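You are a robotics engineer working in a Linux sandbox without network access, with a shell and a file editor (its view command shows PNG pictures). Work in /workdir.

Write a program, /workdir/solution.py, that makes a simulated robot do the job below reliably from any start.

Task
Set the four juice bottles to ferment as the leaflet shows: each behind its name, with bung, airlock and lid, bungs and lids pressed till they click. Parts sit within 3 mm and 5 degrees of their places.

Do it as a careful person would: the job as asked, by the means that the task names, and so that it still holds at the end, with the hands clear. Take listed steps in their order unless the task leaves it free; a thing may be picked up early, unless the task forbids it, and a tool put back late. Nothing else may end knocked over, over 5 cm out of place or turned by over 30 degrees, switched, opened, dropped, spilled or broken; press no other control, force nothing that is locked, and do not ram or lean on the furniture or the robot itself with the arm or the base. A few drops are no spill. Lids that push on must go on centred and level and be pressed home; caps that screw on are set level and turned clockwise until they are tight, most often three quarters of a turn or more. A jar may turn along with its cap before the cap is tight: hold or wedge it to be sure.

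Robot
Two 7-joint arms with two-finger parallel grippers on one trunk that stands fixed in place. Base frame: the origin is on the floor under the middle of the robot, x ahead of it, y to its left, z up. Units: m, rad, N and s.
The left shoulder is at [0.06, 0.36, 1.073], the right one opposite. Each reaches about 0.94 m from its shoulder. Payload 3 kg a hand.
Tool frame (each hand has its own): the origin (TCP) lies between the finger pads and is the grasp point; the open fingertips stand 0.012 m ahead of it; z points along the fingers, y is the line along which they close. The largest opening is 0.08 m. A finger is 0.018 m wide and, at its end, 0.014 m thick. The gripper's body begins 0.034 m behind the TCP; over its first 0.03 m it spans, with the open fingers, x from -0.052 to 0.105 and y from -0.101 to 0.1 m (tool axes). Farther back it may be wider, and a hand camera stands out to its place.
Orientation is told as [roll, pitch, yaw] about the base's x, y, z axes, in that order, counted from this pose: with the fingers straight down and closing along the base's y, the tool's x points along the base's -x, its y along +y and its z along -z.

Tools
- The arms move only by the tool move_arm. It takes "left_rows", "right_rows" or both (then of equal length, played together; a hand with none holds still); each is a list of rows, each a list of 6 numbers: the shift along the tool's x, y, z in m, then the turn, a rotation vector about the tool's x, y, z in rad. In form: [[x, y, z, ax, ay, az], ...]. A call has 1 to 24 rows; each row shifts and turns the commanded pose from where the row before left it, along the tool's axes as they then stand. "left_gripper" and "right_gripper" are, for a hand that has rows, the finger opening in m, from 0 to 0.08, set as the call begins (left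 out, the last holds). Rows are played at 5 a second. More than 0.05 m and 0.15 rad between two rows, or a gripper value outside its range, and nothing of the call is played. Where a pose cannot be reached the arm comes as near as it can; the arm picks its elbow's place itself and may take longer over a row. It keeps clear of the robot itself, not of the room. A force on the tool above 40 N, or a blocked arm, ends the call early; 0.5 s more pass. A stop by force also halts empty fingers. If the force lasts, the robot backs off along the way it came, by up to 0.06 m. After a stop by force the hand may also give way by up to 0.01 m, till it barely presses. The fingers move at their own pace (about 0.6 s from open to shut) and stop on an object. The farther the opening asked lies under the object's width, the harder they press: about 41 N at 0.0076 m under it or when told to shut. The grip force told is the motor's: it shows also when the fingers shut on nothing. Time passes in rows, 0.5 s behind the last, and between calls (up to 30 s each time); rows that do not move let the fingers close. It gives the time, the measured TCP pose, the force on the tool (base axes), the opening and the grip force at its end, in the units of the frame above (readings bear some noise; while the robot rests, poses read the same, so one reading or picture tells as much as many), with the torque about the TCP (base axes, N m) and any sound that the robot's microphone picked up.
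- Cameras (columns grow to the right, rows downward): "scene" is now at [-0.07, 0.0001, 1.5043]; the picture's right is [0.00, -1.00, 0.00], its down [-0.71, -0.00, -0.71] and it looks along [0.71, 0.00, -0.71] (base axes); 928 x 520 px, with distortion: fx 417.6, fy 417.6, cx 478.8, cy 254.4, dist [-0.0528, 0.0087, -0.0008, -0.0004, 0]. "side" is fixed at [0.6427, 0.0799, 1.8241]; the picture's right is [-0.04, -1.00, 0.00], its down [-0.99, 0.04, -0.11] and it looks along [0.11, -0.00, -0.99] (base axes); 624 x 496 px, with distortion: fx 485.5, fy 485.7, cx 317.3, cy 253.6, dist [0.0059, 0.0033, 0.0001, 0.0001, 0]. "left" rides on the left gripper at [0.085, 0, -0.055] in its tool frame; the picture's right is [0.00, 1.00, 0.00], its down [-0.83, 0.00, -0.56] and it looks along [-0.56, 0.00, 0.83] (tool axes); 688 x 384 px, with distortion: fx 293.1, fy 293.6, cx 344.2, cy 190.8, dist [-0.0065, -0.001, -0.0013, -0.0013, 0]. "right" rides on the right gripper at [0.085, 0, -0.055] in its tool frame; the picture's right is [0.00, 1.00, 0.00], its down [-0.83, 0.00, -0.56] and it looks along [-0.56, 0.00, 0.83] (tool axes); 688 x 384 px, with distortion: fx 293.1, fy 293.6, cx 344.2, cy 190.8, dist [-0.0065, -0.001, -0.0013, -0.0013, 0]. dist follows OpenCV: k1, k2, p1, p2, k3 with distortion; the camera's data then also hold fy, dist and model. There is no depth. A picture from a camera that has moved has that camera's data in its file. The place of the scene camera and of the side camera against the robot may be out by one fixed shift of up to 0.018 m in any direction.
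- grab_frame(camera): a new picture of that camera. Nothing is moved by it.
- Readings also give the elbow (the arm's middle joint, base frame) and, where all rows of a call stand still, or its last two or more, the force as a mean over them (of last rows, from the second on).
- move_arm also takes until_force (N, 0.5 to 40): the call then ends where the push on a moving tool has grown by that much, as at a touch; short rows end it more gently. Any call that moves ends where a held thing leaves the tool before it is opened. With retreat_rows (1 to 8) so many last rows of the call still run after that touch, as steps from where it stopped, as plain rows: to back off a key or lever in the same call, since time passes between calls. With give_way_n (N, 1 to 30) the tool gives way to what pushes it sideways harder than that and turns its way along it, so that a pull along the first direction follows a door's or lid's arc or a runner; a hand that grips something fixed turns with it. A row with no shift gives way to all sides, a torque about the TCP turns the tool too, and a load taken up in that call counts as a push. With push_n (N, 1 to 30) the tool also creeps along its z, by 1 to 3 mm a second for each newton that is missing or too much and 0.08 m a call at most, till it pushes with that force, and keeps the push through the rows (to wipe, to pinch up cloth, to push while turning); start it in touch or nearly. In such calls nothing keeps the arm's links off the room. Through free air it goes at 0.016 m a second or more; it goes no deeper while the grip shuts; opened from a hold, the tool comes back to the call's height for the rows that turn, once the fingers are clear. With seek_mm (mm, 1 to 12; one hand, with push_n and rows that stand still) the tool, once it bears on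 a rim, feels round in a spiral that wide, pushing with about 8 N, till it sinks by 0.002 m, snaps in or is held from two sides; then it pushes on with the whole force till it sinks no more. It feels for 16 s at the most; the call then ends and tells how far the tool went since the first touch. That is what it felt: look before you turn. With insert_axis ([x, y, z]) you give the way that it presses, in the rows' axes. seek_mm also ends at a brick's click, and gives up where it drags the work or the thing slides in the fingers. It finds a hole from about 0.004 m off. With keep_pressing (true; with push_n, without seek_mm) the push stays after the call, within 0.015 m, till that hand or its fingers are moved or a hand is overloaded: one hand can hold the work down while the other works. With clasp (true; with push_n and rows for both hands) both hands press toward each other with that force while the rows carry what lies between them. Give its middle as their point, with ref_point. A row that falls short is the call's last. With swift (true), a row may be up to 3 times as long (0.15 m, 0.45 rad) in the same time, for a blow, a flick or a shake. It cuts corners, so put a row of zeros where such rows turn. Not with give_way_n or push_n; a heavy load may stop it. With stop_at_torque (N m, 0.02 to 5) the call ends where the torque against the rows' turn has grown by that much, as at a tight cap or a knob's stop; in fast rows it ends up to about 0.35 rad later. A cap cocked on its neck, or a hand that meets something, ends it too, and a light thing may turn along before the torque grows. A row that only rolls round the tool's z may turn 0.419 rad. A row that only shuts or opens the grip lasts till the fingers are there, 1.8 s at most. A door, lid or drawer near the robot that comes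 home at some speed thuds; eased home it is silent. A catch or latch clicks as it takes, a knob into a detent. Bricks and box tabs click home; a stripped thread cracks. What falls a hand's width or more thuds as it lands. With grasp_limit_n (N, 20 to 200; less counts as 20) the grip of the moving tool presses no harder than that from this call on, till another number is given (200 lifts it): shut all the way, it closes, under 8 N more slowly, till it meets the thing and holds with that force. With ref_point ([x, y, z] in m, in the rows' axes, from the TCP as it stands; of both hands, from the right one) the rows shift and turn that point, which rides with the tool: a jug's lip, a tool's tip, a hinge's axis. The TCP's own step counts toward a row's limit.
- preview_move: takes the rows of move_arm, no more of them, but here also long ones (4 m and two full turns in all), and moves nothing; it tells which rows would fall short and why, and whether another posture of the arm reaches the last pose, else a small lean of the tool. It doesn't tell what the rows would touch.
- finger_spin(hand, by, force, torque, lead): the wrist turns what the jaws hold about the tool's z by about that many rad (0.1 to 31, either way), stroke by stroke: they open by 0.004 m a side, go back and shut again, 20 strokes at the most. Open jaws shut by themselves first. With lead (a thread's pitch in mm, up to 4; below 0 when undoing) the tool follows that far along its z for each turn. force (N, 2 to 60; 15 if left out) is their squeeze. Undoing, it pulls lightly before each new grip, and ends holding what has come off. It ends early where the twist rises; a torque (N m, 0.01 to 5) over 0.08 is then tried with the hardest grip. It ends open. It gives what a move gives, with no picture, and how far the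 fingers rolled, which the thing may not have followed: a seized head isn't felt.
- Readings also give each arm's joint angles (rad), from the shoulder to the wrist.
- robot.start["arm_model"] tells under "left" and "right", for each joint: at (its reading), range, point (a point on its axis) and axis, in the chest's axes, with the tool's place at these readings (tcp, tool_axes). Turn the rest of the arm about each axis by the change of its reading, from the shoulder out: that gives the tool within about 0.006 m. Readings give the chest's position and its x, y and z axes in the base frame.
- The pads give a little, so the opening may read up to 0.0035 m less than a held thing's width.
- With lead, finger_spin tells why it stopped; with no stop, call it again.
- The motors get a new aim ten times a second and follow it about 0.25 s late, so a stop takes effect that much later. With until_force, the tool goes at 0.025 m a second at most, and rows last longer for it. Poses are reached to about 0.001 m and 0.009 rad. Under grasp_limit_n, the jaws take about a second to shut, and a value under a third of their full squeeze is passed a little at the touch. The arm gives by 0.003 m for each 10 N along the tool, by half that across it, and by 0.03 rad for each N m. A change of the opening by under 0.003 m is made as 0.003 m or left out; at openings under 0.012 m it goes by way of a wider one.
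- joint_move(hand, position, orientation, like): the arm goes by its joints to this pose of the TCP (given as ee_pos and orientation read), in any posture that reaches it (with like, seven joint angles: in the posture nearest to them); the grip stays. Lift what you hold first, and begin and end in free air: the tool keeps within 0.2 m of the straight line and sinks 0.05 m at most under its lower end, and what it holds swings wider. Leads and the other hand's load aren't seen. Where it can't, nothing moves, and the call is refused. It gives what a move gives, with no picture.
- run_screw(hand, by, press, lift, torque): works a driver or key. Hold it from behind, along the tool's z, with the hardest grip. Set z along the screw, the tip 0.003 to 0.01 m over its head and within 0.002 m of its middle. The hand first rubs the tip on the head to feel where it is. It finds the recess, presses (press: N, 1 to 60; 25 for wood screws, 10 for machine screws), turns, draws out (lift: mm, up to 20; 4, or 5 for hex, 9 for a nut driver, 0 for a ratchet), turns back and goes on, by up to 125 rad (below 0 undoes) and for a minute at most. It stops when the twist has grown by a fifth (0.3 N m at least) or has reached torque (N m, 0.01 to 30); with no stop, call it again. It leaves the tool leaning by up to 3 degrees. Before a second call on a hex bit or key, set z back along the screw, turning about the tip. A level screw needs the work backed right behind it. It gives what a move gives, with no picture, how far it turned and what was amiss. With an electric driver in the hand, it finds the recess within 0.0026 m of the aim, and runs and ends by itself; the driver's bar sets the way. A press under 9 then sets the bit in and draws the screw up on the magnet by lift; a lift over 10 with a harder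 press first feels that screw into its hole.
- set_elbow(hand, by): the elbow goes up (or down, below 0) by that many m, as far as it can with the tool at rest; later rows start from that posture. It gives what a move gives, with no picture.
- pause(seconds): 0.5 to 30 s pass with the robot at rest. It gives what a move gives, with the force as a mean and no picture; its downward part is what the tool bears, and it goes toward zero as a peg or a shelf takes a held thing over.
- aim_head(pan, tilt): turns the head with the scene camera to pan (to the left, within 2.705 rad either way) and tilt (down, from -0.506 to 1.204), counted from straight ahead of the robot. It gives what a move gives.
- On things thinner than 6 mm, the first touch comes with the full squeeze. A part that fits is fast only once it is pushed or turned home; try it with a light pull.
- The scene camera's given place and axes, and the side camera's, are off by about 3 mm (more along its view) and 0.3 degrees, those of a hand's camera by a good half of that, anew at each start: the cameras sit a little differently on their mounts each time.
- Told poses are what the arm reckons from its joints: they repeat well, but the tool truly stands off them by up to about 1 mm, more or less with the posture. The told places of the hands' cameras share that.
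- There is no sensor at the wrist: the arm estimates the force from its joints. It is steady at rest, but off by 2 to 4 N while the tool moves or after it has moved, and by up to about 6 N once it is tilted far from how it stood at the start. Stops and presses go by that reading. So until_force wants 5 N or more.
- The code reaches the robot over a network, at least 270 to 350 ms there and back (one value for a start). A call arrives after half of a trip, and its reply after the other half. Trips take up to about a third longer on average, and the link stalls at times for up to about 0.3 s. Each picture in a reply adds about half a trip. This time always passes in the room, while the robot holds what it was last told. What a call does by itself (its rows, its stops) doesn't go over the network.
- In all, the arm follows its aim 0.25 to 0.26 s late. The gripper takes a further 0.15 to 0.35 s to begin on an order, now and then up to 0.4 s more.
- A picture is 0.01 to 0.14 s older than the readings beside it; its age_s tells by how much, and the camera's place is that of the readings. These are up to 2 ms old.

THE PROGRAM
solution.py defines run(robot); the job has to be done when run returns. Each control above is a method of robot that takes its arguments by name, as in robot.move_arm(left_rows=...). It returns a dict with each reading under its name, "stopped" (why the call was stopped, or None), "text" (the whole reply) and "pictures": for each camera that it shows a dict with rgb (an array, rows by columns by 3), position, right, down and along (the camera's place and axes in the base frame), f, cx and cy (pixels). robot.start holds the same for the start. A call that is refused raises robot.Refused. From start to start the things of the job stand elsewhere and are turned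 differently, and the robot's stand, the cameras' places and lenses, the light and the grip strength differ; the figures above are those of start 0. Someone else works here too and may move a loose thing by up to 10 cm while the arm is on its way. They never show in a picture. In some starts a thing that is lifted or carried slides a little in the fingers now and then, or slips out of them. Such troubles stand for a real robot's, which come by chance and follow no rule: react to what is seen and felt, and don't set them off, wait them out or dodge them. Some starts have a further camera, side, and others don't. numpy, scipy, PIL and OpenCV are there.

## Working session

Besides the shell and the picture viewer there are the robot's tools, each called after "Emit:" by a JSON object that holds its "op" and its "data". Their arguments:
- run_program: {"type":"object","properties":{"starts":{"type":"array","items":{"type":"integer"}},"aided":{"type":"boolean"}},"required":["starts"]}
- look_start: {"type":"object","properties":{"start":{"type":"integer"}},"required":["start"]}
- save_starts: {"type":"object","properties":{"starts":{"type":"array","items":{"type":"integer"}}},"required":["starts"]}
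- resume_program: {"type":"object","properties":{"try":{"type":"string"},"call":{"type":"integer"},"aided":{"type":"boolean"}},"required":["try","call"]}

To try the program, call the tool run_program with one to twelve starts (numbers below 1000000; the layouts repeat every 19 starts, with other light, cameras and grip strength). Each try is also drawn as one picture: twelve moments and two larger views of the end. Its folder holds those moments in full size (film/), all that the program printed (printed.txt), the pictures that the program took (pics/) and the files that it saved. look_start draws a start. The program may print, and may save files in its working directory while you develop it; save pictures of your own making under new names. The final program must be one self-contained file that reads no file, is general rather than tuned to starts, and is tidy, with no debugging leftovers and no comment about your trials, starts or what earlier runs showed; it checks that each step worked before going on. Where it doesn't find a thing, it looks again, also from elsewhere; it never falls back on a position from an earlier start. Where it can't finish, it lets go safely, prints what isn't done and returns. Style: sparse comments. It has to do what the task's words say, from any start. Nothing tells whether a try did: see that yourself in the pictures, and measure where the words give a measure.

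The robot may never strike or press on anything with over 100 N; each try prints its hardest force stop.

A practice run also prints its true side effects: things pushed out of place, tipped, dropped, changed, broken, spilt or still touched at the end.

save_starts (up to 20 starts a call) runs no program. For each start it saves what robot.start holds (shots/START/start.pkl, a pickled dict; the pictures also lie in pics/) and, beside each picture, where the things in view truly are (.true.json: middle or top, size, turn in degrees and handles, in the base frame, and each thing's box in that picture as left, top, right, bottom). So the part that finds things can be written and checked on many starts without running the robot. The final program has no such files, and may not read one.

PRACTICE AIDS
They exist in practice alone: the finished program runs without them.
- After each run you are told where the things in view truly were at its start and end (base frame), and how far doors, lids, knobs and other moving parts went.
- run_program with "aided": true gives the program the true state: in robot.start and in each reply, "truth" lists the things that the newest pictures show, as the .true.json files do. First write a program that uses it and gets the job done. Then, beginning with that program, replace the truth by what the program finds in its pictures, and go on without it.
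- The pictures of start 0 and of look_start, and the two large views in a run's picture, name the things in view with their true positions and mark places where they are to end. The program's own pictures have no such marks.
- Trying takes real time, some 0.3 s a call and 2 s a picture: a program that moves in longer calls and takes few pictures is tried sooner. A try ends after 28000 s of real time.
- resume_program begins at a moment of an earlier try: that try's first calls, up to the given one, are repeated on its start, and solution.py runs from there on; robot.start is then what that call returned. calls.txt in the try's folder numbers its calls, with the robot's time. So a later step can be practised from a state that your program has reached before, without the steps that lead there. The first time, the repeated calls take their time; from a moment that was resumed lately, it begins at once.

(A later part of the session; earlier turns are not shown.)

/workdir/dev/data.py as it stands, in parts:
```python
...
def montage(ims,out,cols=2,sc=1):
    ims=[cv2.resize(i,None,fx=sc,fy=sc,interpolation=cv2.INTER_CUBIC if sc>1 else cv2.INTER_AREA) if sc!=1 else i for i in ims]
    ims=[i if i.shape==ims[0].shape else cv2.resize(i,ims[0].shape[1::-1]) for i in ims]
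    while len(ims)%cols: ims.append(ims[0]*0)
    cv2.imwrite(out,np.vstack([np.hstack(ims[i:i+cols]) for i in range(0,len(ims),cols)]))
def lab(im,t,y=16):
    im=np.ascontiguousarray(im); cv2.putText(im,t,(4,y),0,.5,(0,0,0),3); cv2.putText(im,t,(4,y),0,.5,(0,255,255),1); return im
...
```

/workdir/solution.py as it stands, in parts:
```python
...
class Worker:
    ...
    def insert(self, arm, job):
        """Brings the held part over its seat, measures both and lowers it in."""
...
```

Emit:
{"op": "run_program", "data": {"starts": [4017,5120,6223,7326,8429,9532,10635,11738,12841,13944,15047,16150], "aided": false}}

```text
start 4017: the program ran to its end; ended at 885 s after 422 calls; force stops 0; side effects: none; picture: runs/018_start4017/film.png
truly, at the start (base frame, m): oak bottle stand middle [0.739, 0.071, 0.742], turned 0.0 degrees; apple juice bottle middle [0.715, 0.36, 0.803], turned -84.0 degrees; clear airlock middle [0.598, -0.332, 0.769], turned -87.0 degrees; pear juice bottle middle [0.62, 0.35, 0.803], turned -84.0 degrees; clear airlock middle [0.681, -0.385, 0.735], turned -158.0 degrees; plum juice bottle middle [0.718, 0.259, 0.803], turned 50.0 degrees; clear airlock middle [0.724, -0.325, 0.769], turned -87.0 degrees; cherry juice bottle middle [0.63, 0.254, 0.803], turned -84.0 degrees; clear airlock middle [0.787, -0.322, 0.769], turned -87.0 degrees; bored bung middle [0.592, -0.208, 0.741], turned -87.0 degrees; white airlock lid middle [0.595, -0.27, 0.735], turned -87.0 degrees; bored bung middle [0.655, -0.204, 0.741], turned -87.0 degrees; white airlock lid middle [0.658, -0.266, 0.735], turned -87.0 degrees; bored bung middle [0.718, -0.201, 0.741], turned -87.0 degrees; white airlock lid middle [0.721, -0.263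, 0.735], turned -87.0 degrees; bored bung middle [0.781, -0.198, 0.741], turned -87.0 degrees
truly, at the end (base frame, m): oak bottle stand middle [0.739, 0.071, 0.742], turned 0.0 degrees; apple juice bottle middle [0.625, 0.071, 0.805], turned -115.0 degrees; clear airlock middle [0.625, 0.072, 0.911], turned -47.0 degrees; pear juice bottle middle [0.7, 0.07, 0.805], turned -103.0 degrees; clear airlock middle [0.776, 0.071, 0.911], turned -10.0 degrees; plum juice bottle middle [0.777, 0.071, 0.805], turned 41.0 degrees; clear airlock middle [0.7, 0.07, 0.911], turned -167.0 degrees; cherry juice bottle middle [0.853, 0.07, 0.805], turned -174.0 degrees; clear airlock middle [0.853, 0.07, 0.911], turned 152.0 degrees; bored bung middle [0.853, 0.07, 0.881], turned -8.0 degrees; white airlock lid middle [0.853, 0.07, 0.947], turned -77.0 degrees; bored bung middle [0.625, 0.071, 0.881], turned -8.0 degrees; white airlock lid middle [0.776, 0.071, 0.947], turned 73.0 degrees; bored bung middle [0.7, 0.07, 0.881], turned -86.0 degrees; white airlock lid middle [0.7, 0.07, 0.947], turned 153.0 degrees; bored bung middle [0.777, 0.071, 0.881], turned -6.0 degrees
All four bottles are set to ferment.

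start 5120: the program ran to its end; ended at 775 s after 387 calls; force stops 0; side effects: none; picture: runs/018_start5120/film.png
truly, at the start (base frame, m): oak bottle stand middle [0.663, 0.085, 0.742], turned 107.0 degrees; apple juice bottle middle [0.726, 0.421, 0.803], turned -104.0 degrees; clear airlock middle [0.617, -0.247, 0.769], turned -90.0 degrees; pear juice bottle middle [0.633, 0.445, 0.803], turned -104.0 degrees; clear airlock middle [0.68, -0.247, 0.769], turned -90.0 degrees; plum juice bottle middle [0.703, 0.328, 0.803], turned -104.0 degrees; clear airlock middle [0.743, -0.247, 0.769], turned -90.0 degrees; cherry juice bottle middle [0.61, 0.352, 0.803], turned -104.0 degrees; clear airlock middle [0.806, -0.247, 0.769], turned -90.0 degrees; bored bung middle [0.617, -0.123, 0.741], turned -90.0 degrees; white airlock lid middle [0.617, -0.185, 0.735], turned -90.0 degrees; bored bung middle [0.664, -0.123, 0.741], turned 14.0 degrees; white airlock lid middle [0.68, -0.185, 0.735], turned -90.0 degrees; bored bung middle [0.743, -0.123, 0.741], turned -90.0 degrees; white airlock lid middle [0.743, -0.185, 0.735], turned -90.0 degrees; bored bung middle [0.806, -0.123, 0.741], turned -90.0 degrees
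truly, at the end (base frame, m): oak bottle stand middle [0.663, 0.085, 0.742], turned 107.0 degrees; apple juice bottle middle [0.697, -0.025, 0.805], turned -144.0 degrees; clear airlock middle [0.697, -0.025, 0.911], turned -42.0 degrees; pear juice bottle middle [0.675, 0.048, 0.805], turned -145.0 degrees; clear airlock middle [0.676, 0.049, 0.911], turned -22.0 degrees; plum juice bottle middle [0.652, 0.12, 0.805], turned -125.0 degrees; clear airlock middle [0.652, 0.121, 0.911], turned -61.0 degrees; cherry juice bottle middle [0.629, 0.193, 0.805], turned -125.0 degrees; clear airlock middle [0.629, 0.193, 0.911], turned -88.0 degrees; bored bung middle [0.697, -0.025, 0.881], turned -68.0 degrees; white airlock lid middle [0.629, 0.193, 0.947], turned -30.0 degrees; bored bung middle [0.675, 0.048, 0.881], turned -40.0 degrees; white airlock lid middle [0.676, 0.049, 0.947], turned -10.0 degrees; bored bung middle [0.629, 0.193, 0.881], turned 160.0 degrees; white airlock lid middle [0.652, 0.121, 0.947], turned -90.0 degrees; bored bung middle [0.652, 0.12, 0.881], turned -104.0 degrees
All four bottles are set to ferment.

start 6223: the program ran to its end; ended at 745 s after 382 calls; force stops 0; side effects: none; picture: runs/018_start6223/film.png
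truly, at the start (base frame, m): oak bottle stand middle [0.699, -0.002, 0.742], turned -8.0 degrees; apple juice bottle middle [0.736, 0.358, 0.803], turned 137.0 degrees; clear airlock middle [0.619, -0.34, 0.769], turned -91.0 degrees; pear juice bottle middle [0.643, 0.307, 0.803], turned -74.0 degrees; clear airlock middle [0.682, -0.341, 0.769], turned -91.0 degrees; plum juice bottle middle [0.761, 0.241, 0.803], turned -74.0 degrees; clear airlock middle [0.745, -0.342, 0.769], turned -91.0 degrees; cherry juice bottle middle [0.669, 0.215, 0.803], turned -74.0 degrees; clear airlock middle [0.808, -0.342, 0.769], turned -91.0 degrees; bored bung middle [0.636, -0.2, 0.741], turned 141.0 degrees; white airlock lid middle [0.626, -0.291, 0.735], turned 80.0 degrees; bored bung middle [0.684, -0.217, 0.741], turned -91.0 degrees; white airlock lid middle [0.683, -0.279, 0.735], turned -91.0 degrees; bored bung middle [0.747, -0.218, 0.741], turned -91.0 degrees; white airlock lid middle [0.746, -0.28, 0.735], turned -91.0 degrees; bored bung middle [0.81, -0.218, 0.741], turned -91.0 degrees
truly, at the end (base frame, m): oak bottle stand middle [0.699, -0.002, 0.742], turned -8.0 degrees; apple juice bottle middle [0.587, 0.013, 0.805], turned 108.0 degrees; clear airlock middle [0.661, 0.002, 0.911], turned -111.0 degrees; pear juice bottle middle [0.661, 0.002, 0.805], turned -94.0 degrees; clear airlock middle [0.813, -0.016, 0.911], turned 90.0 degrees; plum juice bottle middle [0.737, -0.006, 0.805], turned -95.0 degrees; clear airlock middle [0.587, 0.013, 0.911], turned -51.0 degrees; cherry juice bottle middle [0.813, -0.016, 0.805], turned -94.0 degrees; clear airlock middle [0.737, -0.006, 0.911], turned -61.0 degrees; bored bung middle [0.813, -0.016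, 0.881], turned -59.0 degrees; white airlock lid middle [0.587, 0.013, 0.947], turned 71.0 degrees; bored bung middle [0.661, 0.002, 0.881], turned -119.0 degrees; white airlock lid middle [0.661, 0.002, 0.947], turned -44.0 degrees; bored bung middle [0.737, -0.006, 0.881], turned -90.0 degrees; white airlock lid middle [0.737, -0.006, 0.947], turned -101.0 degrees; bored bung middle [0.587, 0.013, 0.881], turned -80.0 degrees
All four bottles are set to ferment.

start 7326: the program ran to its end; ended at 928 s after 452 calls; force stops 0; side effects: none; picture: runs/018_start7326/film.png
truly, at the start (base frame, m): oak bottle stand middle [0.73, 0.163, 0.742], turned 175.0 degrees; apple juice bottle middle [0.699, 0.401, 0.803], turned -83.0 degrees; clear airlock middle [0.605, -0.284, 0.769], turned -90.0 degrees; pear juice bottle middle [0.585, 0.384, 0.803], turned 140.0 degrees; clear airlock middle [0.668, -0.285, 0.769], turned -90.0 degrees; plum juice bottle middle [0.711, 0.305, 0.803], turned -83.0 degrees; clear airlock middle [0.731, -0.286, 0.769], turned -90.0 degrees; cherry juice bottle middle [0.603, 0.298, 0.803], turned 103.0 degrees; clear airlock middle [0.794, -0.286, 0.769], turned -90.0 degrees; bored bung middle [0.606, -0.16, 0.741], turned -90.0 degrees; white airlock lid middle [0.605, -0.222, 0.735], turned -90.0 degrees; bored bung middle [0.669, -0.161, 0.741], turned -90.0 degrees; white airlock lid middle [0.668, -0.223, 0.735], turned -90.0 degrees; bored bung middle [0.732, -0.162, 0.741], turned -90.0 degrees; white airlock lid middle [0.731, -0.224, 0.735], turned -90.0 degrees; bored bung middle [0.795, -0.162, 0.741], turned -90.0 degrees
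truly, at the end (base frame, m): oak bottle stand middle [0.73, 0.163, 0.742], turned 175.0 degrees; apple juice bottle middle [0.844, 0.152, 0.805], turned -33.0 degrees; clear airlock middle [0.768, 0.16, 0.911], turned -100.0 degrees; pear juice bottle middle [0.769, 0.16, 0.805], turned 121.0 degrees; clear airlock middle [0.692, 0.166, 0.911], turned 89.0 degrees; plum juice bottle middle [0.692, 0.166, 0.805], turned -103.0 degrees; clear airlock middle [0.617, 0.173, 0.911], turned -62.0 degrees; cherry juice bottle middle [0.617, 0.173, 0.805], turned 93.0 degrees; clear airlock middle [0.844, 0.152, 0.911], turned -61.0 degrees; bored bung middle [0.844, 0.152, 0.881], turned -71.0 degrees; white airlock lid middle [0.844, 0.152, 0.947], turned -60.0 degrees; bored bung middle [0.769, 0.16, 0.881], turned -101.0 degrees; white airlock lid middle [0.768, 0.16, 0.947], turned 79.0 degrees; bored bung middle [0.617, 0.173, 0.881], turned -80.0 degrees; white airlock lid middle [0.617, 0.173, 0.947], turned 160.0 degrees; bored bung middle [0.692, 0.166, 0.881], turned -10.0 degrees
Looking again: the bung is not where it was
All four bottles are set to ferment.

start 8429: the program ran to its end; ended at 874 s after 445 calls; force stops 0; side effects: none; picture: runs/018_start8429/film.png
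truly, at the start (base frame, m): oak bottle stand middle [0.755, 0.041, 0.742], turned -157.0 degrees; apple juice bottle middle [0.736, 0.409, 0.803], turned -59.0 degrees; clear airlock middle [0.714, -0.242, 0.743], turned -179.0 degrees; pear juice bottle middle [0.649, 0.37, 0.803], turned -72.0 degrees; clear airlock middle [0.731, -0.297, 0.769], turned -90.0 degrees; plum juice bottle middle [0.77, 0.309, 0.803], turned -72.0 degrees; clear airlock middle [0.794, -0.297, 0.769], turned -90.0 degrees; cherry juice bottle middle [0.679, 0.279, 0.803], turned -72.0 degrees; clear airlock middle [0.857, -0.297, 0.769], turned -90.0 degrees; bored bung middle [0.668, -0.173, 0.741], turned -90.0 degrees; white airlock lid middle [0.646, -0.216, 0.735], turned -87.0 degrees; bored bung middle [0.731, -0.173, 0.741], turned -90.0 degrees; white airlock lid middle [0.747, -0.234, 0.735], turned -92.0 degrees; bored bung middle [0.794, -0.173, 0.741], turned -90.0 degrees; white airlock lid middle [0.794, -0.235, 0.735], turned -90.0 degrees; bored bung middle [0.857, -0.173, 0.741], turned -90.0 degrees
truly, at the end (base frame, m): oak bottle stand middle [0.755, 0.041, 0.742], turned -157.0 degrees; apple juice bottle middle [0.86, 0.085, 0.805], turned -19.0 degrees; clear airlock middle [0.65, -0.003, 0.911], turned -116.0 degrees; pear juice bottle middle [0.79, 0.056, 0.805], turned -11.0 degrees; clear airlock middle [0.72, 0.026, 0.911], turned -71.0 degrees; plum juice bottle middle [0.72, 0.026, 0.805], turned -102.0 degrees; clear airlock middle [0.86, 0.085, 0.911], turned -20.0 degrees; cherry juice bottle middle [0.649, -0.003, 0.805], turned -92.0 degrees; clear airlock middle [0.79, 0.056, 0.911], turned -22.0 degrees; bored bung middle [0.86, 0.085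, 0.881], turned -99.0 degrees; white airlock lid middle [0.86, 0.085, 0.947], turned -86.0 degrees; bored bung middle [0.72, 0.026, 0.881], turned -112.0 degrees; white airlock lid middle [0.79, 0.056, 0.947], turned 148.0 degrees; bored bung middle [0.79, 0.056, 0.881], turned -8.0 degrees; white airlock lid middle [0.72, 0.026, 0.947], turned -100.0 degrees; bored bung middle [0.649, -0.003, 0.881], turned 108.0 degrees
Looking again: the airlock has moved
All four bottles are set to ferment.

start 9532: the program ran to its end; ended at 763 s after 389 calls; force stops 0; side effects: none; picture: runs/018_start9532/film.png
truly, at the start (base frame, m): oak bottle stand middle [0.685, -0.087, 0.742], turned 40.0 degrees; apple juice bottle middle [0.743, 0.291, 0.803], turned -93.0 degrees; clear airlock middle [0.569, -0.359, 0.735], turned -129.0 degrees; pear juice bottle middle [0.647, 0.297, 0.803], turned -93.0 degrees; clear airlock middle [0.681, -0.397, 0.769], turned -90.0 degrees; plum juice bottle middle [0.737, 0.195, 0.803], turned -93.0 degrees; clear airlock middle [0.744, -0.397, 0.769], turned -90.0 degrees; cherry juice bottle middle [0.626, 0.187, 0.803], turned 132.0 degrees; clear airlock middle [0.807, -0.397, 0.769], turned -90.0 degrees; bored bung middle [0.604, -0.254, 0.741], turned 82.0 degrees; white airlock lid middle [0.618, -0.335, 0.735], turned -90.0 degrees; bored bung middle [0.681, -0.273, 0.741], turned -90.0 degrees; white airlock lid middle [0.681, -0.335, 0.735], turned -90.0 degrees; bored bung middle [0.744, -0.273, 0.741], turned -90.0 degrees; white airlock lid middle [0.744, -0.335, 0.735], turned -90.0 degrees; bored bung middle [0.807, -0.273, 0.741], turned -90.0 degrees
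truly, at the end (base frame, m): oak bottle stand middle [0.685, -0.087, 0.742], turned 40.0 degrees; apple juice bottle middle [0.598, -0.161, 0.805], turned -123.0 degrees; clear airlock middle [0.772, -0.012, 0.911], turned -112.0 degrees; pear juice bottle middle [0.656, -0.111, 0.805], turned -124.0 degrees; clear airlock middle [0.598, -0.161, 0.911], turned -70.0 degrees; plum juice bottle middle [0.714, -0.063, 0.805], turned -74.0 degrees; clear airlock middle [0.656, -0.111, 0.911], turned -70.0 degrees; cherry juice bottle middle [0.772, -0.013, 0.805], turned 122.0 degrees; clear airlock middle [0.714, -0.063, 0.911], turned -70.0 degrees; bored bung middle [0.656, -0.111, 0.881], turned 142.0 degrees; white airlock lid middle [0.598, -0.161, 0.947], turned -115.0 degrees; bored bung middle [0.714, -0.063, 0.881], turned -43.0 degrees; white airlock lid middle [0.656, -0.111, 0.947], turned -110.0 degrees; bored bung middle [0.598, -0.161, 0.881], turned -98.0 degrees; white airlock lid middle [0.714, -0.063, 0.947], turned -100.0 degrees; bored bung middle [0.772, -0.013, 0.881], turned 20.0 degrees
All four bottles are set to ferment.

start 10635: the program ran to its end; ended at 764 s after 393 calls; force stops 0; side effects: none; picture: runs/018_start10635/film.png
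truly, at the start (base frame, m): oak bottle stand middle [0.761, 0.0, 0.742], turned -107.0 degrees; apple juice bottle middle [0.792, 0.322, 0.803], turned -167.0 degrees; clear airlock middle [0.665, -0.329, 0.769], turned -93.0 degrees; pear juice bottle middle [0.68, 0.332, 0.803], turned -87.0 degrees; clear airlock middle [0.728, -0.332, 0.769], turned -93.0 degrees; plum juice bottle middle [0.78, 0.24, 0.803], turned -87.0 degrees; clear airlock middle [0.791, -0.335, 0.769], turned -93.0 degrees; cherry juice bottle middle [0.685, 0.236, 0.803], turned -87.0 degrees; clear airlock middle [0.854, -0.338, 0.769], turned -93.0 degrees; bored bung middle [0.687, -0.21, 0.741], turned -12.0 degrees; white airlock lid middle [0.668, -0.267, 0.735], turned -93.0 degrees; bored bung middle [0.734, -0.208, 0.741], turned -93.0 degrees; white airlock lid middle [0.731, -0.27, 0.735], turned -93.0 degrees; bored bung middle [0.797, -0.211, 0.741], turned -93.0 degrees; white airlock lid middle [0.803, -0.273, 0.735], turned -9.0 degrees; bored bung middle [0.86, -0.214, 0.741], turned -93.0 degrees
truly, at the end (base frame, m): oak bottle stand middle [0.761, 0.0, 0.742], turned -107.0 degrees; apple juice bottle middle [0.795, 0.109, 0.805], turned 173.0 degrees; clear airlock middle [0.795, 0.109, 0.911], turned -4.0 degrees; pear juice bottle middle [0.774, 0.037, 0.805], turned -178.0 degrees; clear airlock middle [0.773, 0.037, 0.911], turned 47.0 degrees; plum juice bottle middle [0.75, -0.036, 0.805], turned -108.0 degrees; clear airlock middle [0.75, -0.036, 0.911], turned -63.0 degrees; cherry juice bottle middle [0.729, -0.108, 0.805], turned 104.0 degrees; clear airlock middle [0.728, -0.108, 0.911], turned -73.0 degrees; bored bung middle [0.75, -0.036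, 0.881], turned -4.0 degrees; white airlock lid middle [0.795, 0.109, 0.947], turned 67.0 degrees; bored bung middle [0.729, -0.108, 0.881], turned -131.0 degrees; white airlock lid middle [0.773, 0.037, 0.947], turned 28.0 degrees; bored bung middle [0.795, 0.109, 0.881], turned -172.0 degrees; white airlock lid middle [0.75, -0.036, 0.947], turned 1.0 degrees; bored bung middle [0.774, 0.037, 0.881], turned -94.0 degrees
All four bottles are set to ferment.

start 11738: the program ran to its end; ended at 793 s after 396 calls; force stops 0; side effects: none; picture: runs/018_start11738/film.png
truly, at the start (base frame, m): oak bottle stand middle [0.75, -0.117, 0.742], turned 19.0 degrees; apple juice bottle middle [0.787, 0.256, 0.803], turned -1.0 degrees; clear airlock middle [0.647, -0.393, 0.769], turned -89.0 degrees; pear juice bottle middle [0.683, 0.296, 0.803], turned -112.0 degrees; clear airlock middle [0.71, -0.392, 0.769], turned -89.0 degrees; plum juice bottle middle [0.714, 0.158, 0.803], turned -97.0 degrees; clear airlock middle [0.773, -0.391, 0.769], turned -89.0 degrees; cherry juice bottle middle [0.646, 0.208, 0.803], turned -112.0 degrees; clear airlock middle [0.836, -0.39, 0.769], turned -89.0 degrees; bored bung middle [0.645, -0.269, 0.741], turned -89.0 degrees; white airlock lid middle [0.646, -0.331, 0.735], turned -89.0 degrees; bored bung middle [0.707, -0.253, 0.741], turned -178.0 degrees; white airlock lid middle [0.709, -0.33, 0.735], turned -89.0 degrees; bored bung middle [0.771, -0.267, 0.741], turned -89.0 degrees; white airlock lid middle [0.772, -0.329, 0.735], turned -89.0 degrees; bored bung middle [0.834, -0.266, 0.741], turned -89.0 degrees
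truly, at the end (base frame, m): oak bottle stand middle [0.75, -0.117, 0.742], turned 20.0 degrees; apple juice bottle middle [0.642, -0.155, 0.805], turned -31.0 degrees; clear airlock middle [0.642, -0.156, 0.911], turned -69.0 degrees; pear juice bottle middle [0.715, -0.13, 0.805], turned 68.0 degrees; clear airlock middle [0.858, -0.079, 0.911], turned 101.0 degrees; plum juice bottle middle [0.787, -0.105, 0.805], turned -78.0 degrees; clear airlock middle [0.715, -0.13, 0.911], turned -69.0 degrees; cherry juice bottle middle [0.858, -0.078, 0.805], turned -162.0 degrees; clear airlock middle [0.786, -0.104, 0.911], turned -69.0 degrees; bored bung middle [0.858, -0.078, 0.881], turned 141.0 degrees; white airlock lid middle [0.858, -0.079, 0.947], turned 121.0 degrees; bored bung middle [0.715, -0.13, 0.881], turned 126.0 degrees; white airlock lid middle [0.786, -0.104, 0.947], turned 1.0 degrees; bored bung middle [0.787, -0.105, 0.881], turned -40.0 degrees; white airlock lid middle [0.642, -0.156, 0.947], turned -109.0 degrees; bored bung middle [0.642, -0.155, 0.881], turned -38.0 degrees
All four bottles are set to ferment.

start 12841: the program ran to its end; ended at 836 s after 396 calls; force stops 0; side effects: none; picture: runs/018_start12841/film.png
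truly, at the start (base frame, m): oak bottle stand middle [0.731, 0.049, 0.742], turned 42.0 degrees; apple juice bottle middle [0.755, 0.405, 0.803], turned -78.0 degrees; clear airlock middle [0.641, -0.276, 0.769], turned -92.0 degrees; pear juice bottle middle [0.661, 0.386, 0.803], turned -78.0 degrees; clear airlock middle [0.68, -0.323, 0.735], turned 157.0 degrees; plum juice bottle middle [0.774, 0.311, 0.803], turned -78.0 degrees; clear airlock middle [0.767, -0.28, 0.769], turned -92.0 degrees; cherry juice bottle middle [0.694, 0.285, 0.803], turned -151.0 degrees; clear airlock middle [0.83, -0.282, 0.769], turned -92.0 degrees; bored bung middle [0.645, -0.152, 0.741], turned -92.0 degrees; white airlock lid middle [0.643, -0.214, 0.735], turned -92.0 degrees; bored bung middle [0.708, -0.154, 0.741], turned -92.0 degrees; white airlock lid middle [0.706, -0.216, 0.735], turned -92.0 degrees; bored bung middle [0.77, -0.156, 0.741], turned -92.0 degrees; white airlock lid middle [0.769, -0.218, 0.735], turned -92.0 degrees; bored bung middle [0.833, -0.158, 0.741], turned -92.0 degrees
truly, at the end (base frame, m): oak bottle stand middle [0.731, 0.049, 0.742], turned 42.0 degrees; apple juice bottle middle [0.647, -0.028, 0.805], turned -108.0 degrees; clear airlock middle [0.816, 0.125, 0.911], turned -121.0 degrees; pear juice bottle middle [0.703, 0.022, 0.805], turned -108.0 degrees; clear airlock middle [0.759, 0.074, 0.911], turned -36.0 degrees; plum juice bottle middle [0.759, 0.074, 0.805], turned -98.0 degrees; clear airlock middle [0.703, 0.023, 0.911], turned -3.0 degrees; cherry juice bottle middle [0.816, 0.125, 0.805], turned 129.0 degrees; clear airlock middle [0.647, -0.028, 0.911], turned -61.0 degrees; bored bung middle [0.816,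 0.125, 0.881], turned -58.0 degrees; white airlock lid middle [0.816, 0.125, 0.947], turned -71.0 degrees; bored bung middle [0.759, 0.074, 0.881], turned 118.0 degrees; white airlock lid middle [0.647, -0.028, 0.947], turned -100.0 degrees; bored bung middle [0.703, 0.022, 0.881], turned -21.0 degrees; white airlock lid middle [0.703, 0.023, 0.947], turned -102.0 degrees; bored bung middle [0.647, -0.028, 0.881], turned -132.0 degrees
All four bottles are set to ferment.

start 13944: the program ran to its end; ended at 818 s after 410 calls; force stops 0; side effects: none; picture: runs/018_start13944/film.png
truly, at the start (base frame, m): oak bottle stand middle [0.736, 0.069, 0.742], turned -136.0 degrees; apple juice bottle middle [0.702, 0.423, 0.803], turned -77.0 degrees; clear airlock middle [0.617, -0.247, 0.769], turned -90.0 degrees; pear juice bottle middle [0.609, 0.401, 0.803], turned -77.0 degrees; clear airlock middle [0.68, -0.247, 0.769], turned -90.0 degrees; plum juice bottle middle [0.713, 0.337, 0.803], turned 125.0 degrees; clear airlock middle [0.744, -0.247, 0.769], turned -90.0 degrees; cherry juice bottle middle [0.631, 0.307, 0.803], turned -77.0 degrees; clear airlock middle [0.806, -0.247, 0.769], turned -90.0 degrees; bored bung middle [0.618, -0.123, 0.741], turned -90.0 degrees; white airlock lid middle [0.618, -0.185, 0.735], turned -90.0 degrees; bored bung middle [0.681, -0.123, 0.741], turned -90.0 degrees; white airlock lid middle [0.681, -0.185, 0.735], turned -90.0 degrees; bored bung middle [0.744, -0.123, 0.741], turned -90.0 degrees; white airlock lid middle [0.743, -0.185, 0.735], turned -90.0 degrees; bored bung middle [0.799, -0.11, 0.741], turned 106.0 degrees
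truly, at the end (base frame, m): oak bottle stand middle [0.736, 0.069, 0.742], turned -136.0 degrees; apple juice bottle middle [0.817, 0.148, 0.805], turned -166.0 degrees; clear airlock middle [0.763, 0.095, 0.911], turned -119.0 degrees; pear juice bottle middle [0.763, 0.095, 0.805], turned -96.0 degrees; clear airlock middle [0.655, -0.012, 0.911], turned -67.0 degrees; plum juice bottle middle [0.709, 0.042, 0.805], turned 105.0 degrees; clear airlock middle [0.817, 0.148, 0.911], turned -60.0 degrees; cherry juice bottle middle [0.655, -0.012, 0.805], turned -96.0 degrees; clear airlock middle [0.709, 0.042, 0.911], turned -71.0 degrees; bored bung middle [0.817, 0.148, 0.881], turned -139.0 degrees; white airlock lid middle [0.817, 0.148, 0.947], turned -70.0 degrees; bored bung middle [0.763, 0.095, 0.881], turned -69.0 degrees; white airlock lid middle [0.655, -0.012, 0.947], turned -136.0 degrees; bored bung middle [0.655, -0.012, 0.881], turned -129.0 degrees; white airlock lid middle [0.709, 0.042, 0.947], turned -100.0 degrees; bored bung middle [0.709, 0.042, 0.881], turned 105.0 degrees
All four bottles are set to ferment.

start 15047: the program ran to its end; ended at 855 s after 414 calls; force stops 0; side effects: none; picture: runs/018_start15047/film.png
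truly, at the start (base frame, m): oak bottle stand middle [0.703, 0.092, 0.742], turned 164.0 degrees; apple juice bottle middle [0.69, 0.394, 0.803], turned 67.0 degrees; clear airlock middle [0.618, -0.297, 0.769], turned -90.0 degrees; pear juice bottle middle [0.584, 0.406, 0.803], turned -87.0 degrees; clear airlock middle [0.681, -0.297, 0.769], turned -90.0 degrees; plum juice bottle middle [0.693, 0.299, 0.803], turned -180.0 degrees; clear airlock middle [0.718, -0.341, 0.735], turned 153.0 degrees; cherry juice bottle middle [0.589, 0.31, 0.803], turned -87.0 degrees; clear airlock middle [0.807, -0.297, 0.769], turned -90.0 degrees; bored bung middle [0.618, -0.173, 0.741], turned -90.0 degrees; white airlock lid middle [0.618, -0.235, 0.735], turned -90.0 degrees; bored bung middle [0.681, -0.173, 0.741], turned -90.0 degrees; white airlock lid middle [0.681, -0.235, 0.735], turned -90.0 degrees; bored bung middle [0.744, -0.173, 0.741], turned -90.0 degrees; white airlock lid middle [0.744, -0.235, 0.735], turned -90.0 degrees; bored bung middle [0.816, -0.166, 0.741], turned 88.0 degrees
truly, at the end (base frame, m): oak bottle stand middle [0.703, 0.092, 0.742], turned 164.0 degrees; apple juice bottle middle [0.812, 0.061, 0.805], turned -23.0 degrees; clear airlock middle [0.594, 0.125, 0.911], turned -21.0 degrees; pear juice bottle middle [0.74, 0.082, 0.805], turned -107.0 degrees; clear airlock middle [0.812, 0.062, 0.911], turned 130.0 degrees; plum juice bottle middle [0.667, 0.103, 0.805], turned 169.0 degrees; clear airlock middle [0.739, 0.081, 0.911], turned 67.0 degrees; cherry juice bottle middle [0.594, 0.124, 0.805], turned -96.0 degrees; clear airlock middle [0.667, 0.103, 0.911], turned -50.0 degrees; bored bung middle [0.812, 0.061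, 0.881], turned -91.0 degrees; white airlock lid middle [0.812, 0.062, 0.947], turned -74.0 degrees; bored bung middle [0.594, 0.124, 0.881], turned -69.0 degrees; white airlock lid middle [0.739, 0.081, 0.947], turned 50.0 degrees; bored bung middle [0.667, 0.103, 0.881], turned -68.0 degrees; white airlock lid middle [0.667, 0.103, 0.947], turned -90.0 degrees; bored bung middle [0.74, 0.082, 0.881], turned 100.0 degrees
Looking again: the lid is not where it was
All four bottles are set to ferment.

start 16150: the program ran to its end; ended at 828 s after 414 calls; force stops 0; side effects: none; picture: runs/018_start16150/film.png
truly, at the start (base frame, m): oak bottle stand middle [0.746, 0.046, 0.742], turned -135.0 degrees; apple juice bottle middle [0.76, 0.385, 0.803], turned -97.0 degrees; clear airlock middle [0.667, -0.286, 0.769], turned -84.0 degrees; pear juice bottle middle [0.664, 0.397, 0.803], turned -97.0 degrees; clear airlock middle [0.738, -0.338, 0.735], turned 7.0 degrees; plum juice bottle middle [0.748, 0.26, 0.803], turned -104.0 degrees; clear airlock middle [0.792, -0.273, 0.769], turned -84.0 degrees; cherry juice bottle middle [0.652, 0.302, 0.803], turned -97.0 degrees; clear airlock middle [0.855, -0.266, 0.769], turned -84.0 degrees; bored bung middle [0.654, -0.162, 0.741], turned -84.0 degrees; white airlock lid middle [0.66, -0.224, 0.735], turned -84.0 degrees; bored bung middle [0.717, -0.156, 0.741], turned -84.0 degrees; white airlock lid middle [0.72, -0.207, 0.735], turned -9.0 degrees; bored bung middle [0.795, -0.147, 0.741], turned 37.0 degrees; white airlock lid middle [0.786, -0.211, 0.735], turned -84.0 degrees; bored bung middle [0.859, -0.141, 0.741], turned -61.0 degrees
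truly, at the end (base frame, m): oak bottle stand middle [0.746, 0.046, 0.742], turned -135.0 degrees; apple juice bottle middle [0.827, 0.125, 0.805], turned -158.0 degrees; clear airlock middle [0.774, 0.073, 0.911], turned 96.0 degrees; pear juice bottle middle [0.773, 0.072, 0.805], turned -118.0 degrees; clear airlock middle [0.719, 0.019, 0.911], turned -159.0 degrees; plum juice bottle middle [0.719, 0.019, 0.805], turned -114.0 degrees; clear airlock middle [0.827, 0.124, 0.911], turned -55.0 degrees; cherry juice bottle middle [0.665, -0.035, 0.805], turned -118.0 degrees; clear airlock middle [0.665, -0.035, 0.911], turned -65.0 degrees; bored bung middle [0.827, 0.125, 0.881], turned -57.0 degrees; white airlock lid middle [0.827, 0.124, 0.947], turned -125.0 degrees; bored bung middle [0.773, 0.072, 0.881], turned 136.0 degrees; white airlock lid middle [0.774, 0.073, 0.947], turned -139.0 degrees; bored bung middle [0.719, 0.019, 0.881], turned 17.0 degrees; white airlock lid middle [0.719, 0.019, 0.947], turned -104.0 degrees; bored bung middle [0.665, -0.035, 0.881], turned -134.0 degrees
All four bottles are set to ferment.
```

```bash
cd /workdir; md5sum solution.py runs/018_start4017/solution.py; ls runs/018_start4017 runs/018_start4017/film; cat > dev/t40.py <<'E'
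import numpy as np
# stand x,y,yaw ; apple, pear, plum, cherry (end truth of the unaided tries)
D={4017:(.739,.071,0,.625,.071,.7,.07,.777,.071,.853,.07),
5120:(.663,.085,107,.697,-.025,.675,.048,.652,.12,.629,.193),
6223:(.699,-.002,-8,.587,.013,.661,.002,.737,-.006,.813,-.016),
7326:(.73,.163,175,.844,.152,.769,.16,.692,.166,.617,.173),
8429:(.755,.041,-157,.86,.085,.79,.056,.72,.026,.649,-.003),
9532:(.685,-.087,40,.598,-.161,.656,-.111,.714,-.063,.772,-.013),
10635:(.761,0,-107,.795,.109,.774,.037,.75,-.036,.729,-.108),
11738:(.75,-.117,19.5,.642,-.155,.715,-.13,.787,-.105,.858,-.078),
12841:(.731,.049,42,.647,-.028,.703,.022,.759,.074,.816,.125),
13944:(.736,.069,-136,.817,.148,.763,.095,.709,.042,.655,-.012),
15047:(.703,.092,164,.812,.061,.74,.082,.667,.103,.594,.124),
16150:(.746,.046,-135,.827,.125,.773,.072,.719,.019,.665,-.035)}
for s,v in D.items():
    a=np.radians(v[2]); want=np.array(v[:2])+np.array([-.114,-.038,.038,.114])[:,None]*[np.cos(a),np.sin(a)]
    print(s,(1000*np.linalg.norm(np.reshape(v[3:],(4,2))-want,axis=1)).round(1))
E
python3 dev/t40.py
cat > dev/t41.py <<'E'
import glob,os,cv2,sys,numpy as np
sys.path.insert(0,'/workdir/dev')
from data import lab,montage
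ims=[]
for d in sorted(glob.glob('/workdir/runs/018_*'),key=lambda d:int(d.split('start')[-1])):
    F=sorted(glob.glob(d+'/pics/*.png'),key=lambda f:int(os.path.basename(f).split('_')[0]))[-6:]
    f=[x for x in F if x.endswith('right.png')][0]
    ims.append(lab(cv2.imread(f),os.path.basename(d)+' '+os.path.basename(f)))
montage(ims,'/workdir/dev/a.png',3,0.95)
E
python3 dev/t41.py
```

```text
d8194f61f3549b46e85e09c7e69997cf  solution.py
d8194f61f3549b46e85e09c7e69997cf  runs/018_start4017/solution.py
runs/018_start4017:
calls.txt
film
film.png
pics
printed.txt
solution.py

runs/018_start4017/film:
00_0s.png
01_49s.png
02_74s.png
03_111s.png
04_166s.png
05_206s.png
06_289s.png
07_361s.png
08_499s.png
09_689s.png
10_764s.png
11_885s.png
4017 [0.  1.4 0.  1. ]
5120 [1.2 1.1 1.3 1.2]
6223 [1.2 1.3 1.3 2.2]
7326 [1.1 1.2 0.3 0.6]
8429 [0.5 0.2 0.2 1.2]
9532 [0.8 0.4 0.4 0.8]
10635 [0.7 2.  0.4 1.7]
11738 [0.5 0.9 1.4 1.1]
12841 [1.  1.6 0.5 0.4]
13944 [1.  0.5 0.7 2.1]
15047 [0.7 0.7 0.7 0.8]
16150 [1.7 0.9 0.2 0.6]
```

View /workdir/dev/a.png

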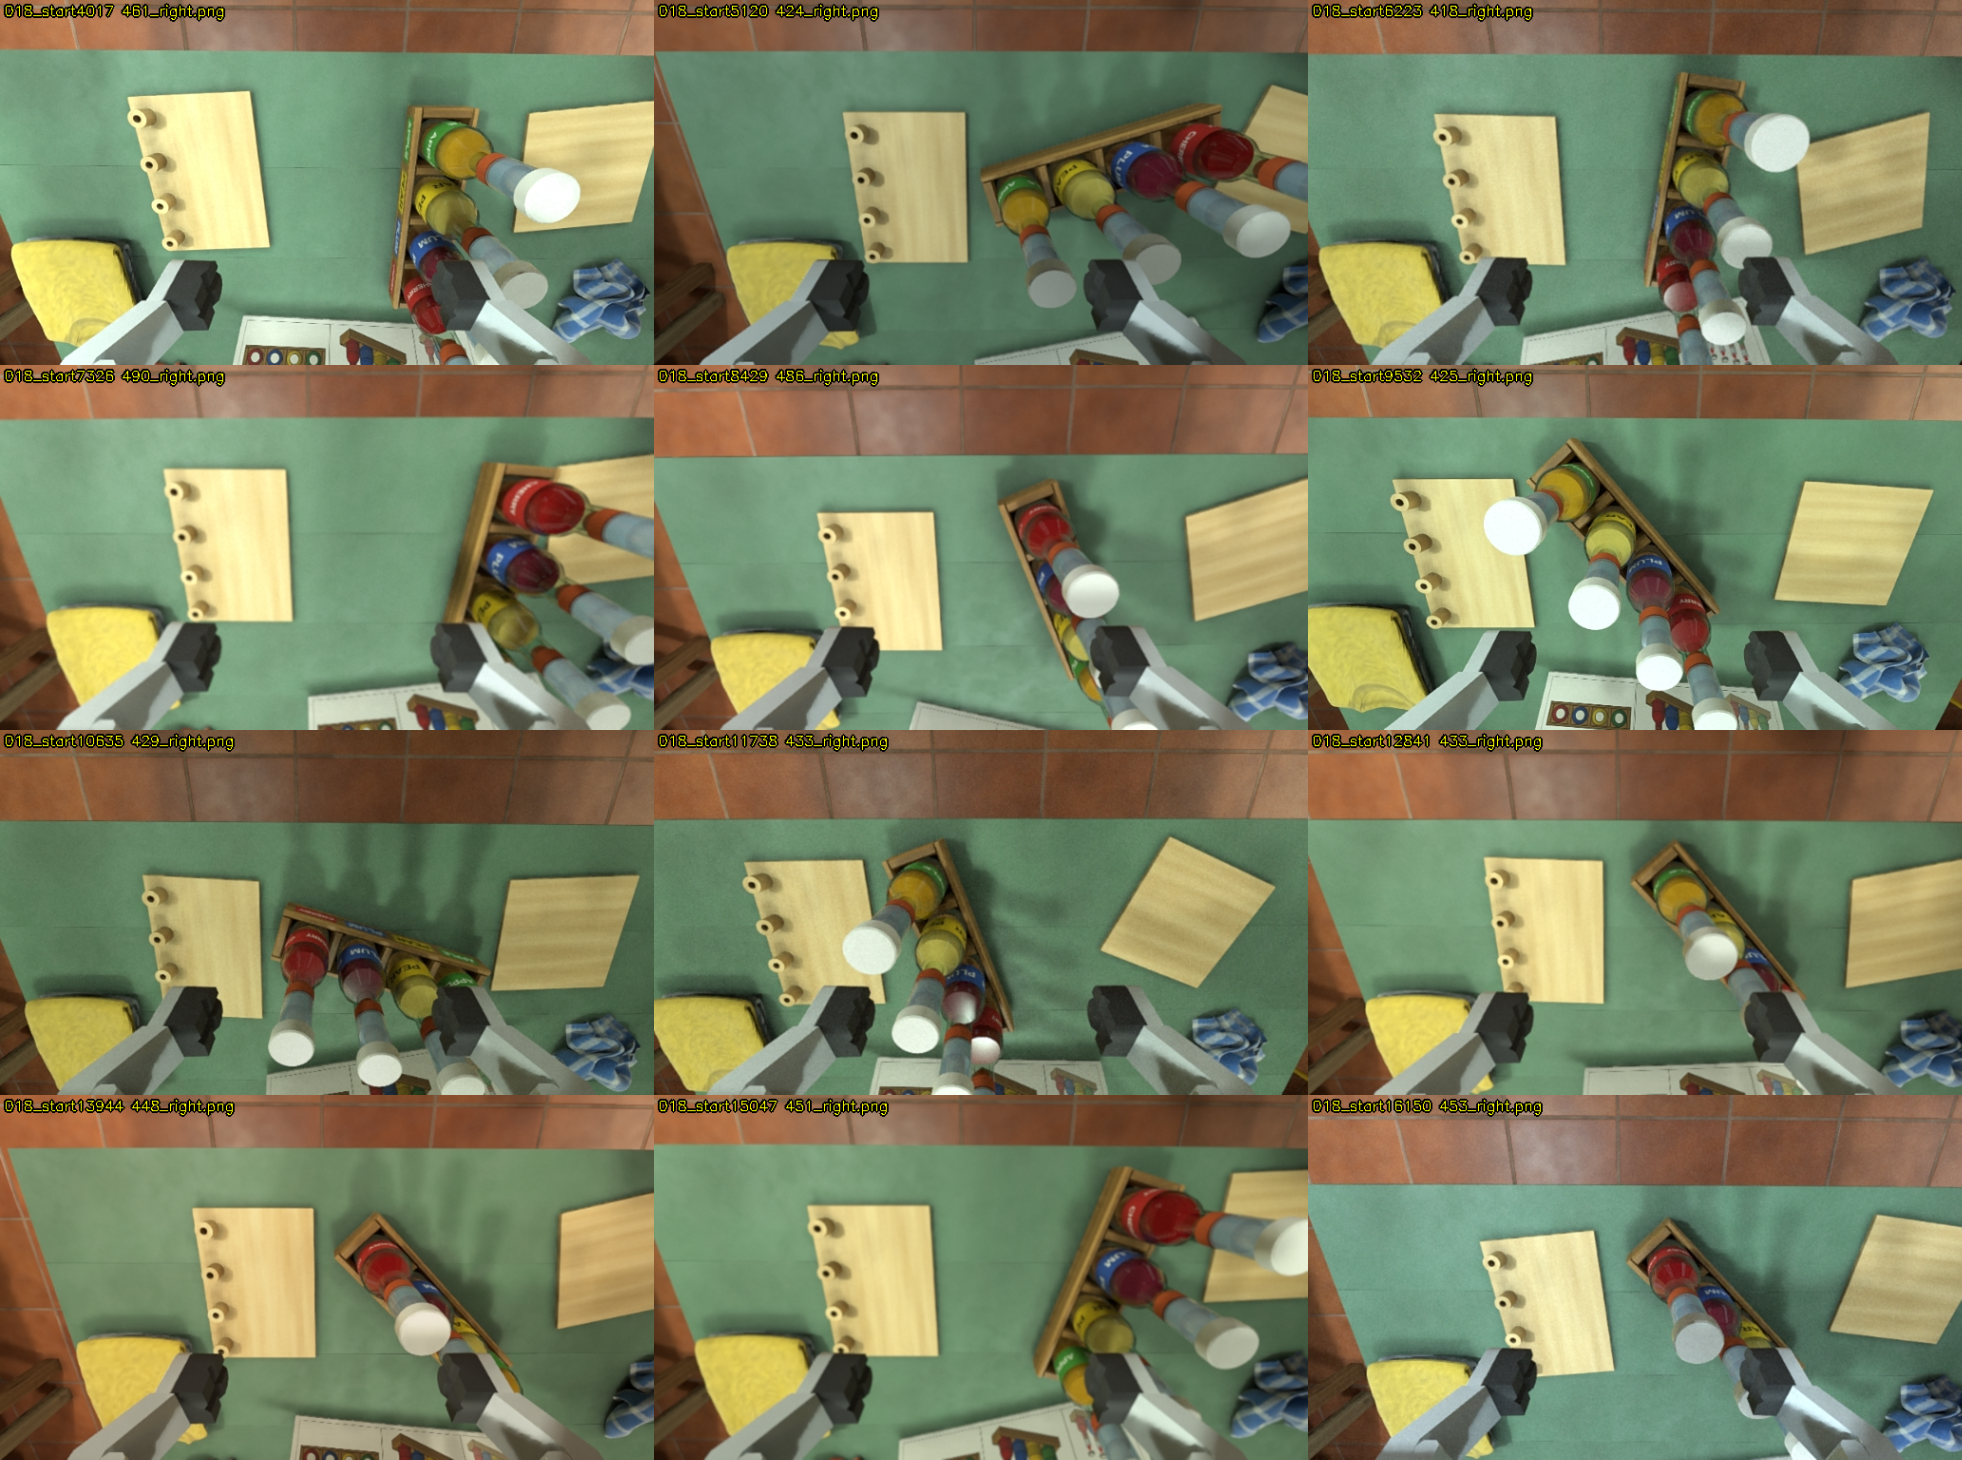

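View /workdir/runs/018_start8429/film.png

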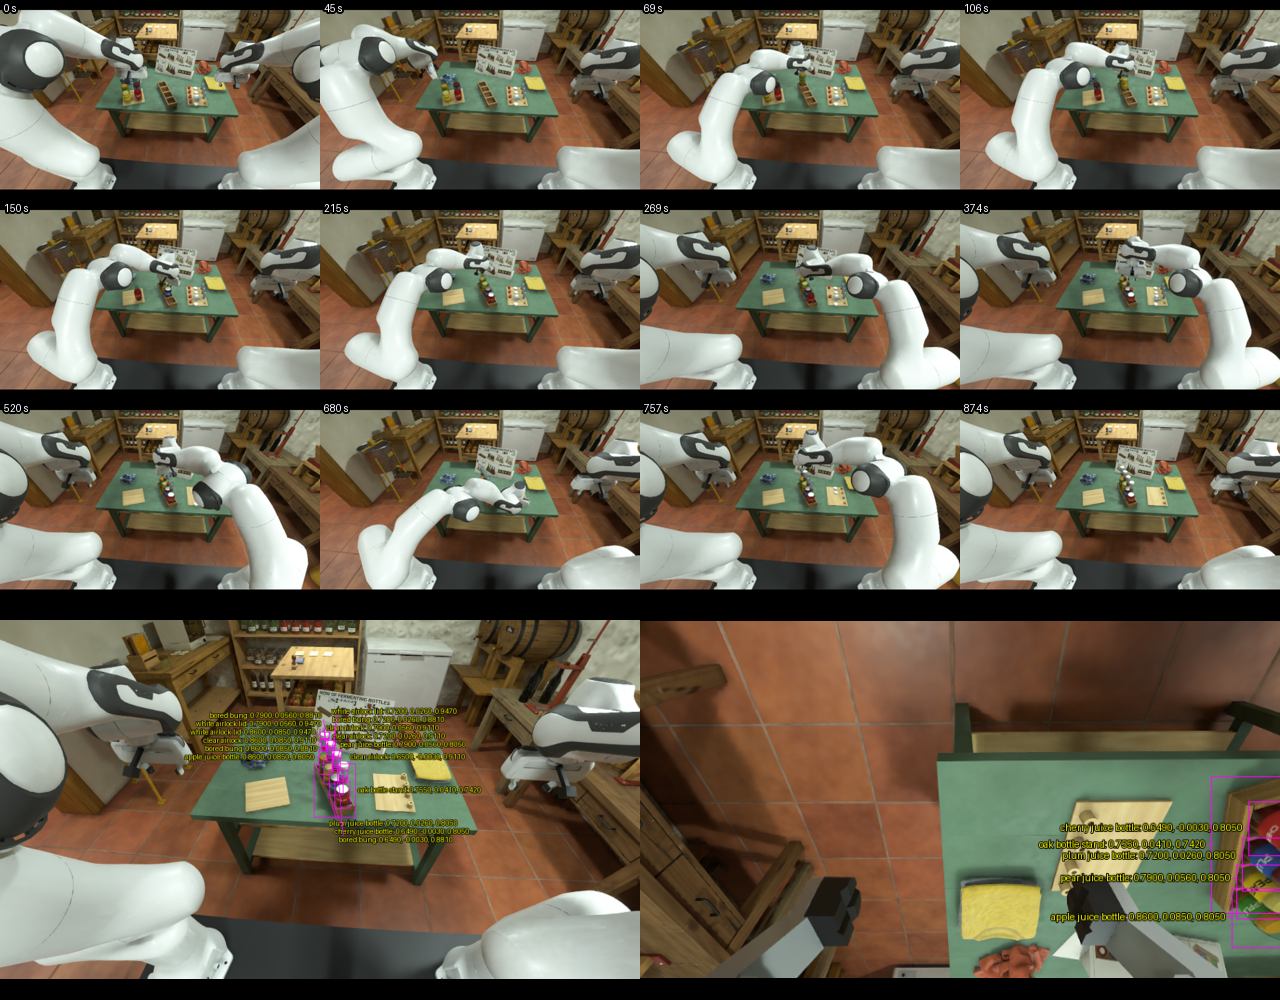

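```bash
cd /workdir; cat > dev/t42.py <<'E'
import glob,os,cv2,sys,numpy as np
sys.path.insert(0,'/workdir/dev')
from data import lab,montage
ims=[]
for d in sorted(glob.glob('/workdir/runs/018_*'),key=lambda d:int(d.split('start')[-1])):
    im=cv2.imread(sorted(glob.glob(d+'/film/*.png'))[-1]); h,w=im.shape[:2]
    c=im[int(.2*h):int(.6*h),int(.39*w):int(.63*w)]
    ims.append(lab(cv2.resize(c,(480,450),interpolation=cv2.INTER_CUBIC),d.split('start')[-1]))
print(h,w); montage(ims,'/workdir/dev/a.png',4,1)
E
python3 dev/t42.py; for d in runs/018_*; do echo "$d pics $(grep -c grab_frame $d/calls.txt)"; done
```

```text
400 640
runs/018_start10635 pics 109
runs/018_start11738 pics 110
runs/018_start12841 pics 110
runs/018_start13944 pics 115
runs/018_start15047 pics 118
runs/018_start16150 pics 115
runs/018_start4017 pics 115
runs/018_start5120 pics 110
runs/018_start6223 pics 109
runs/018_start7326 pics 124
runs/018_start8429 pics 125
runs/018_start9532 pics 110
```

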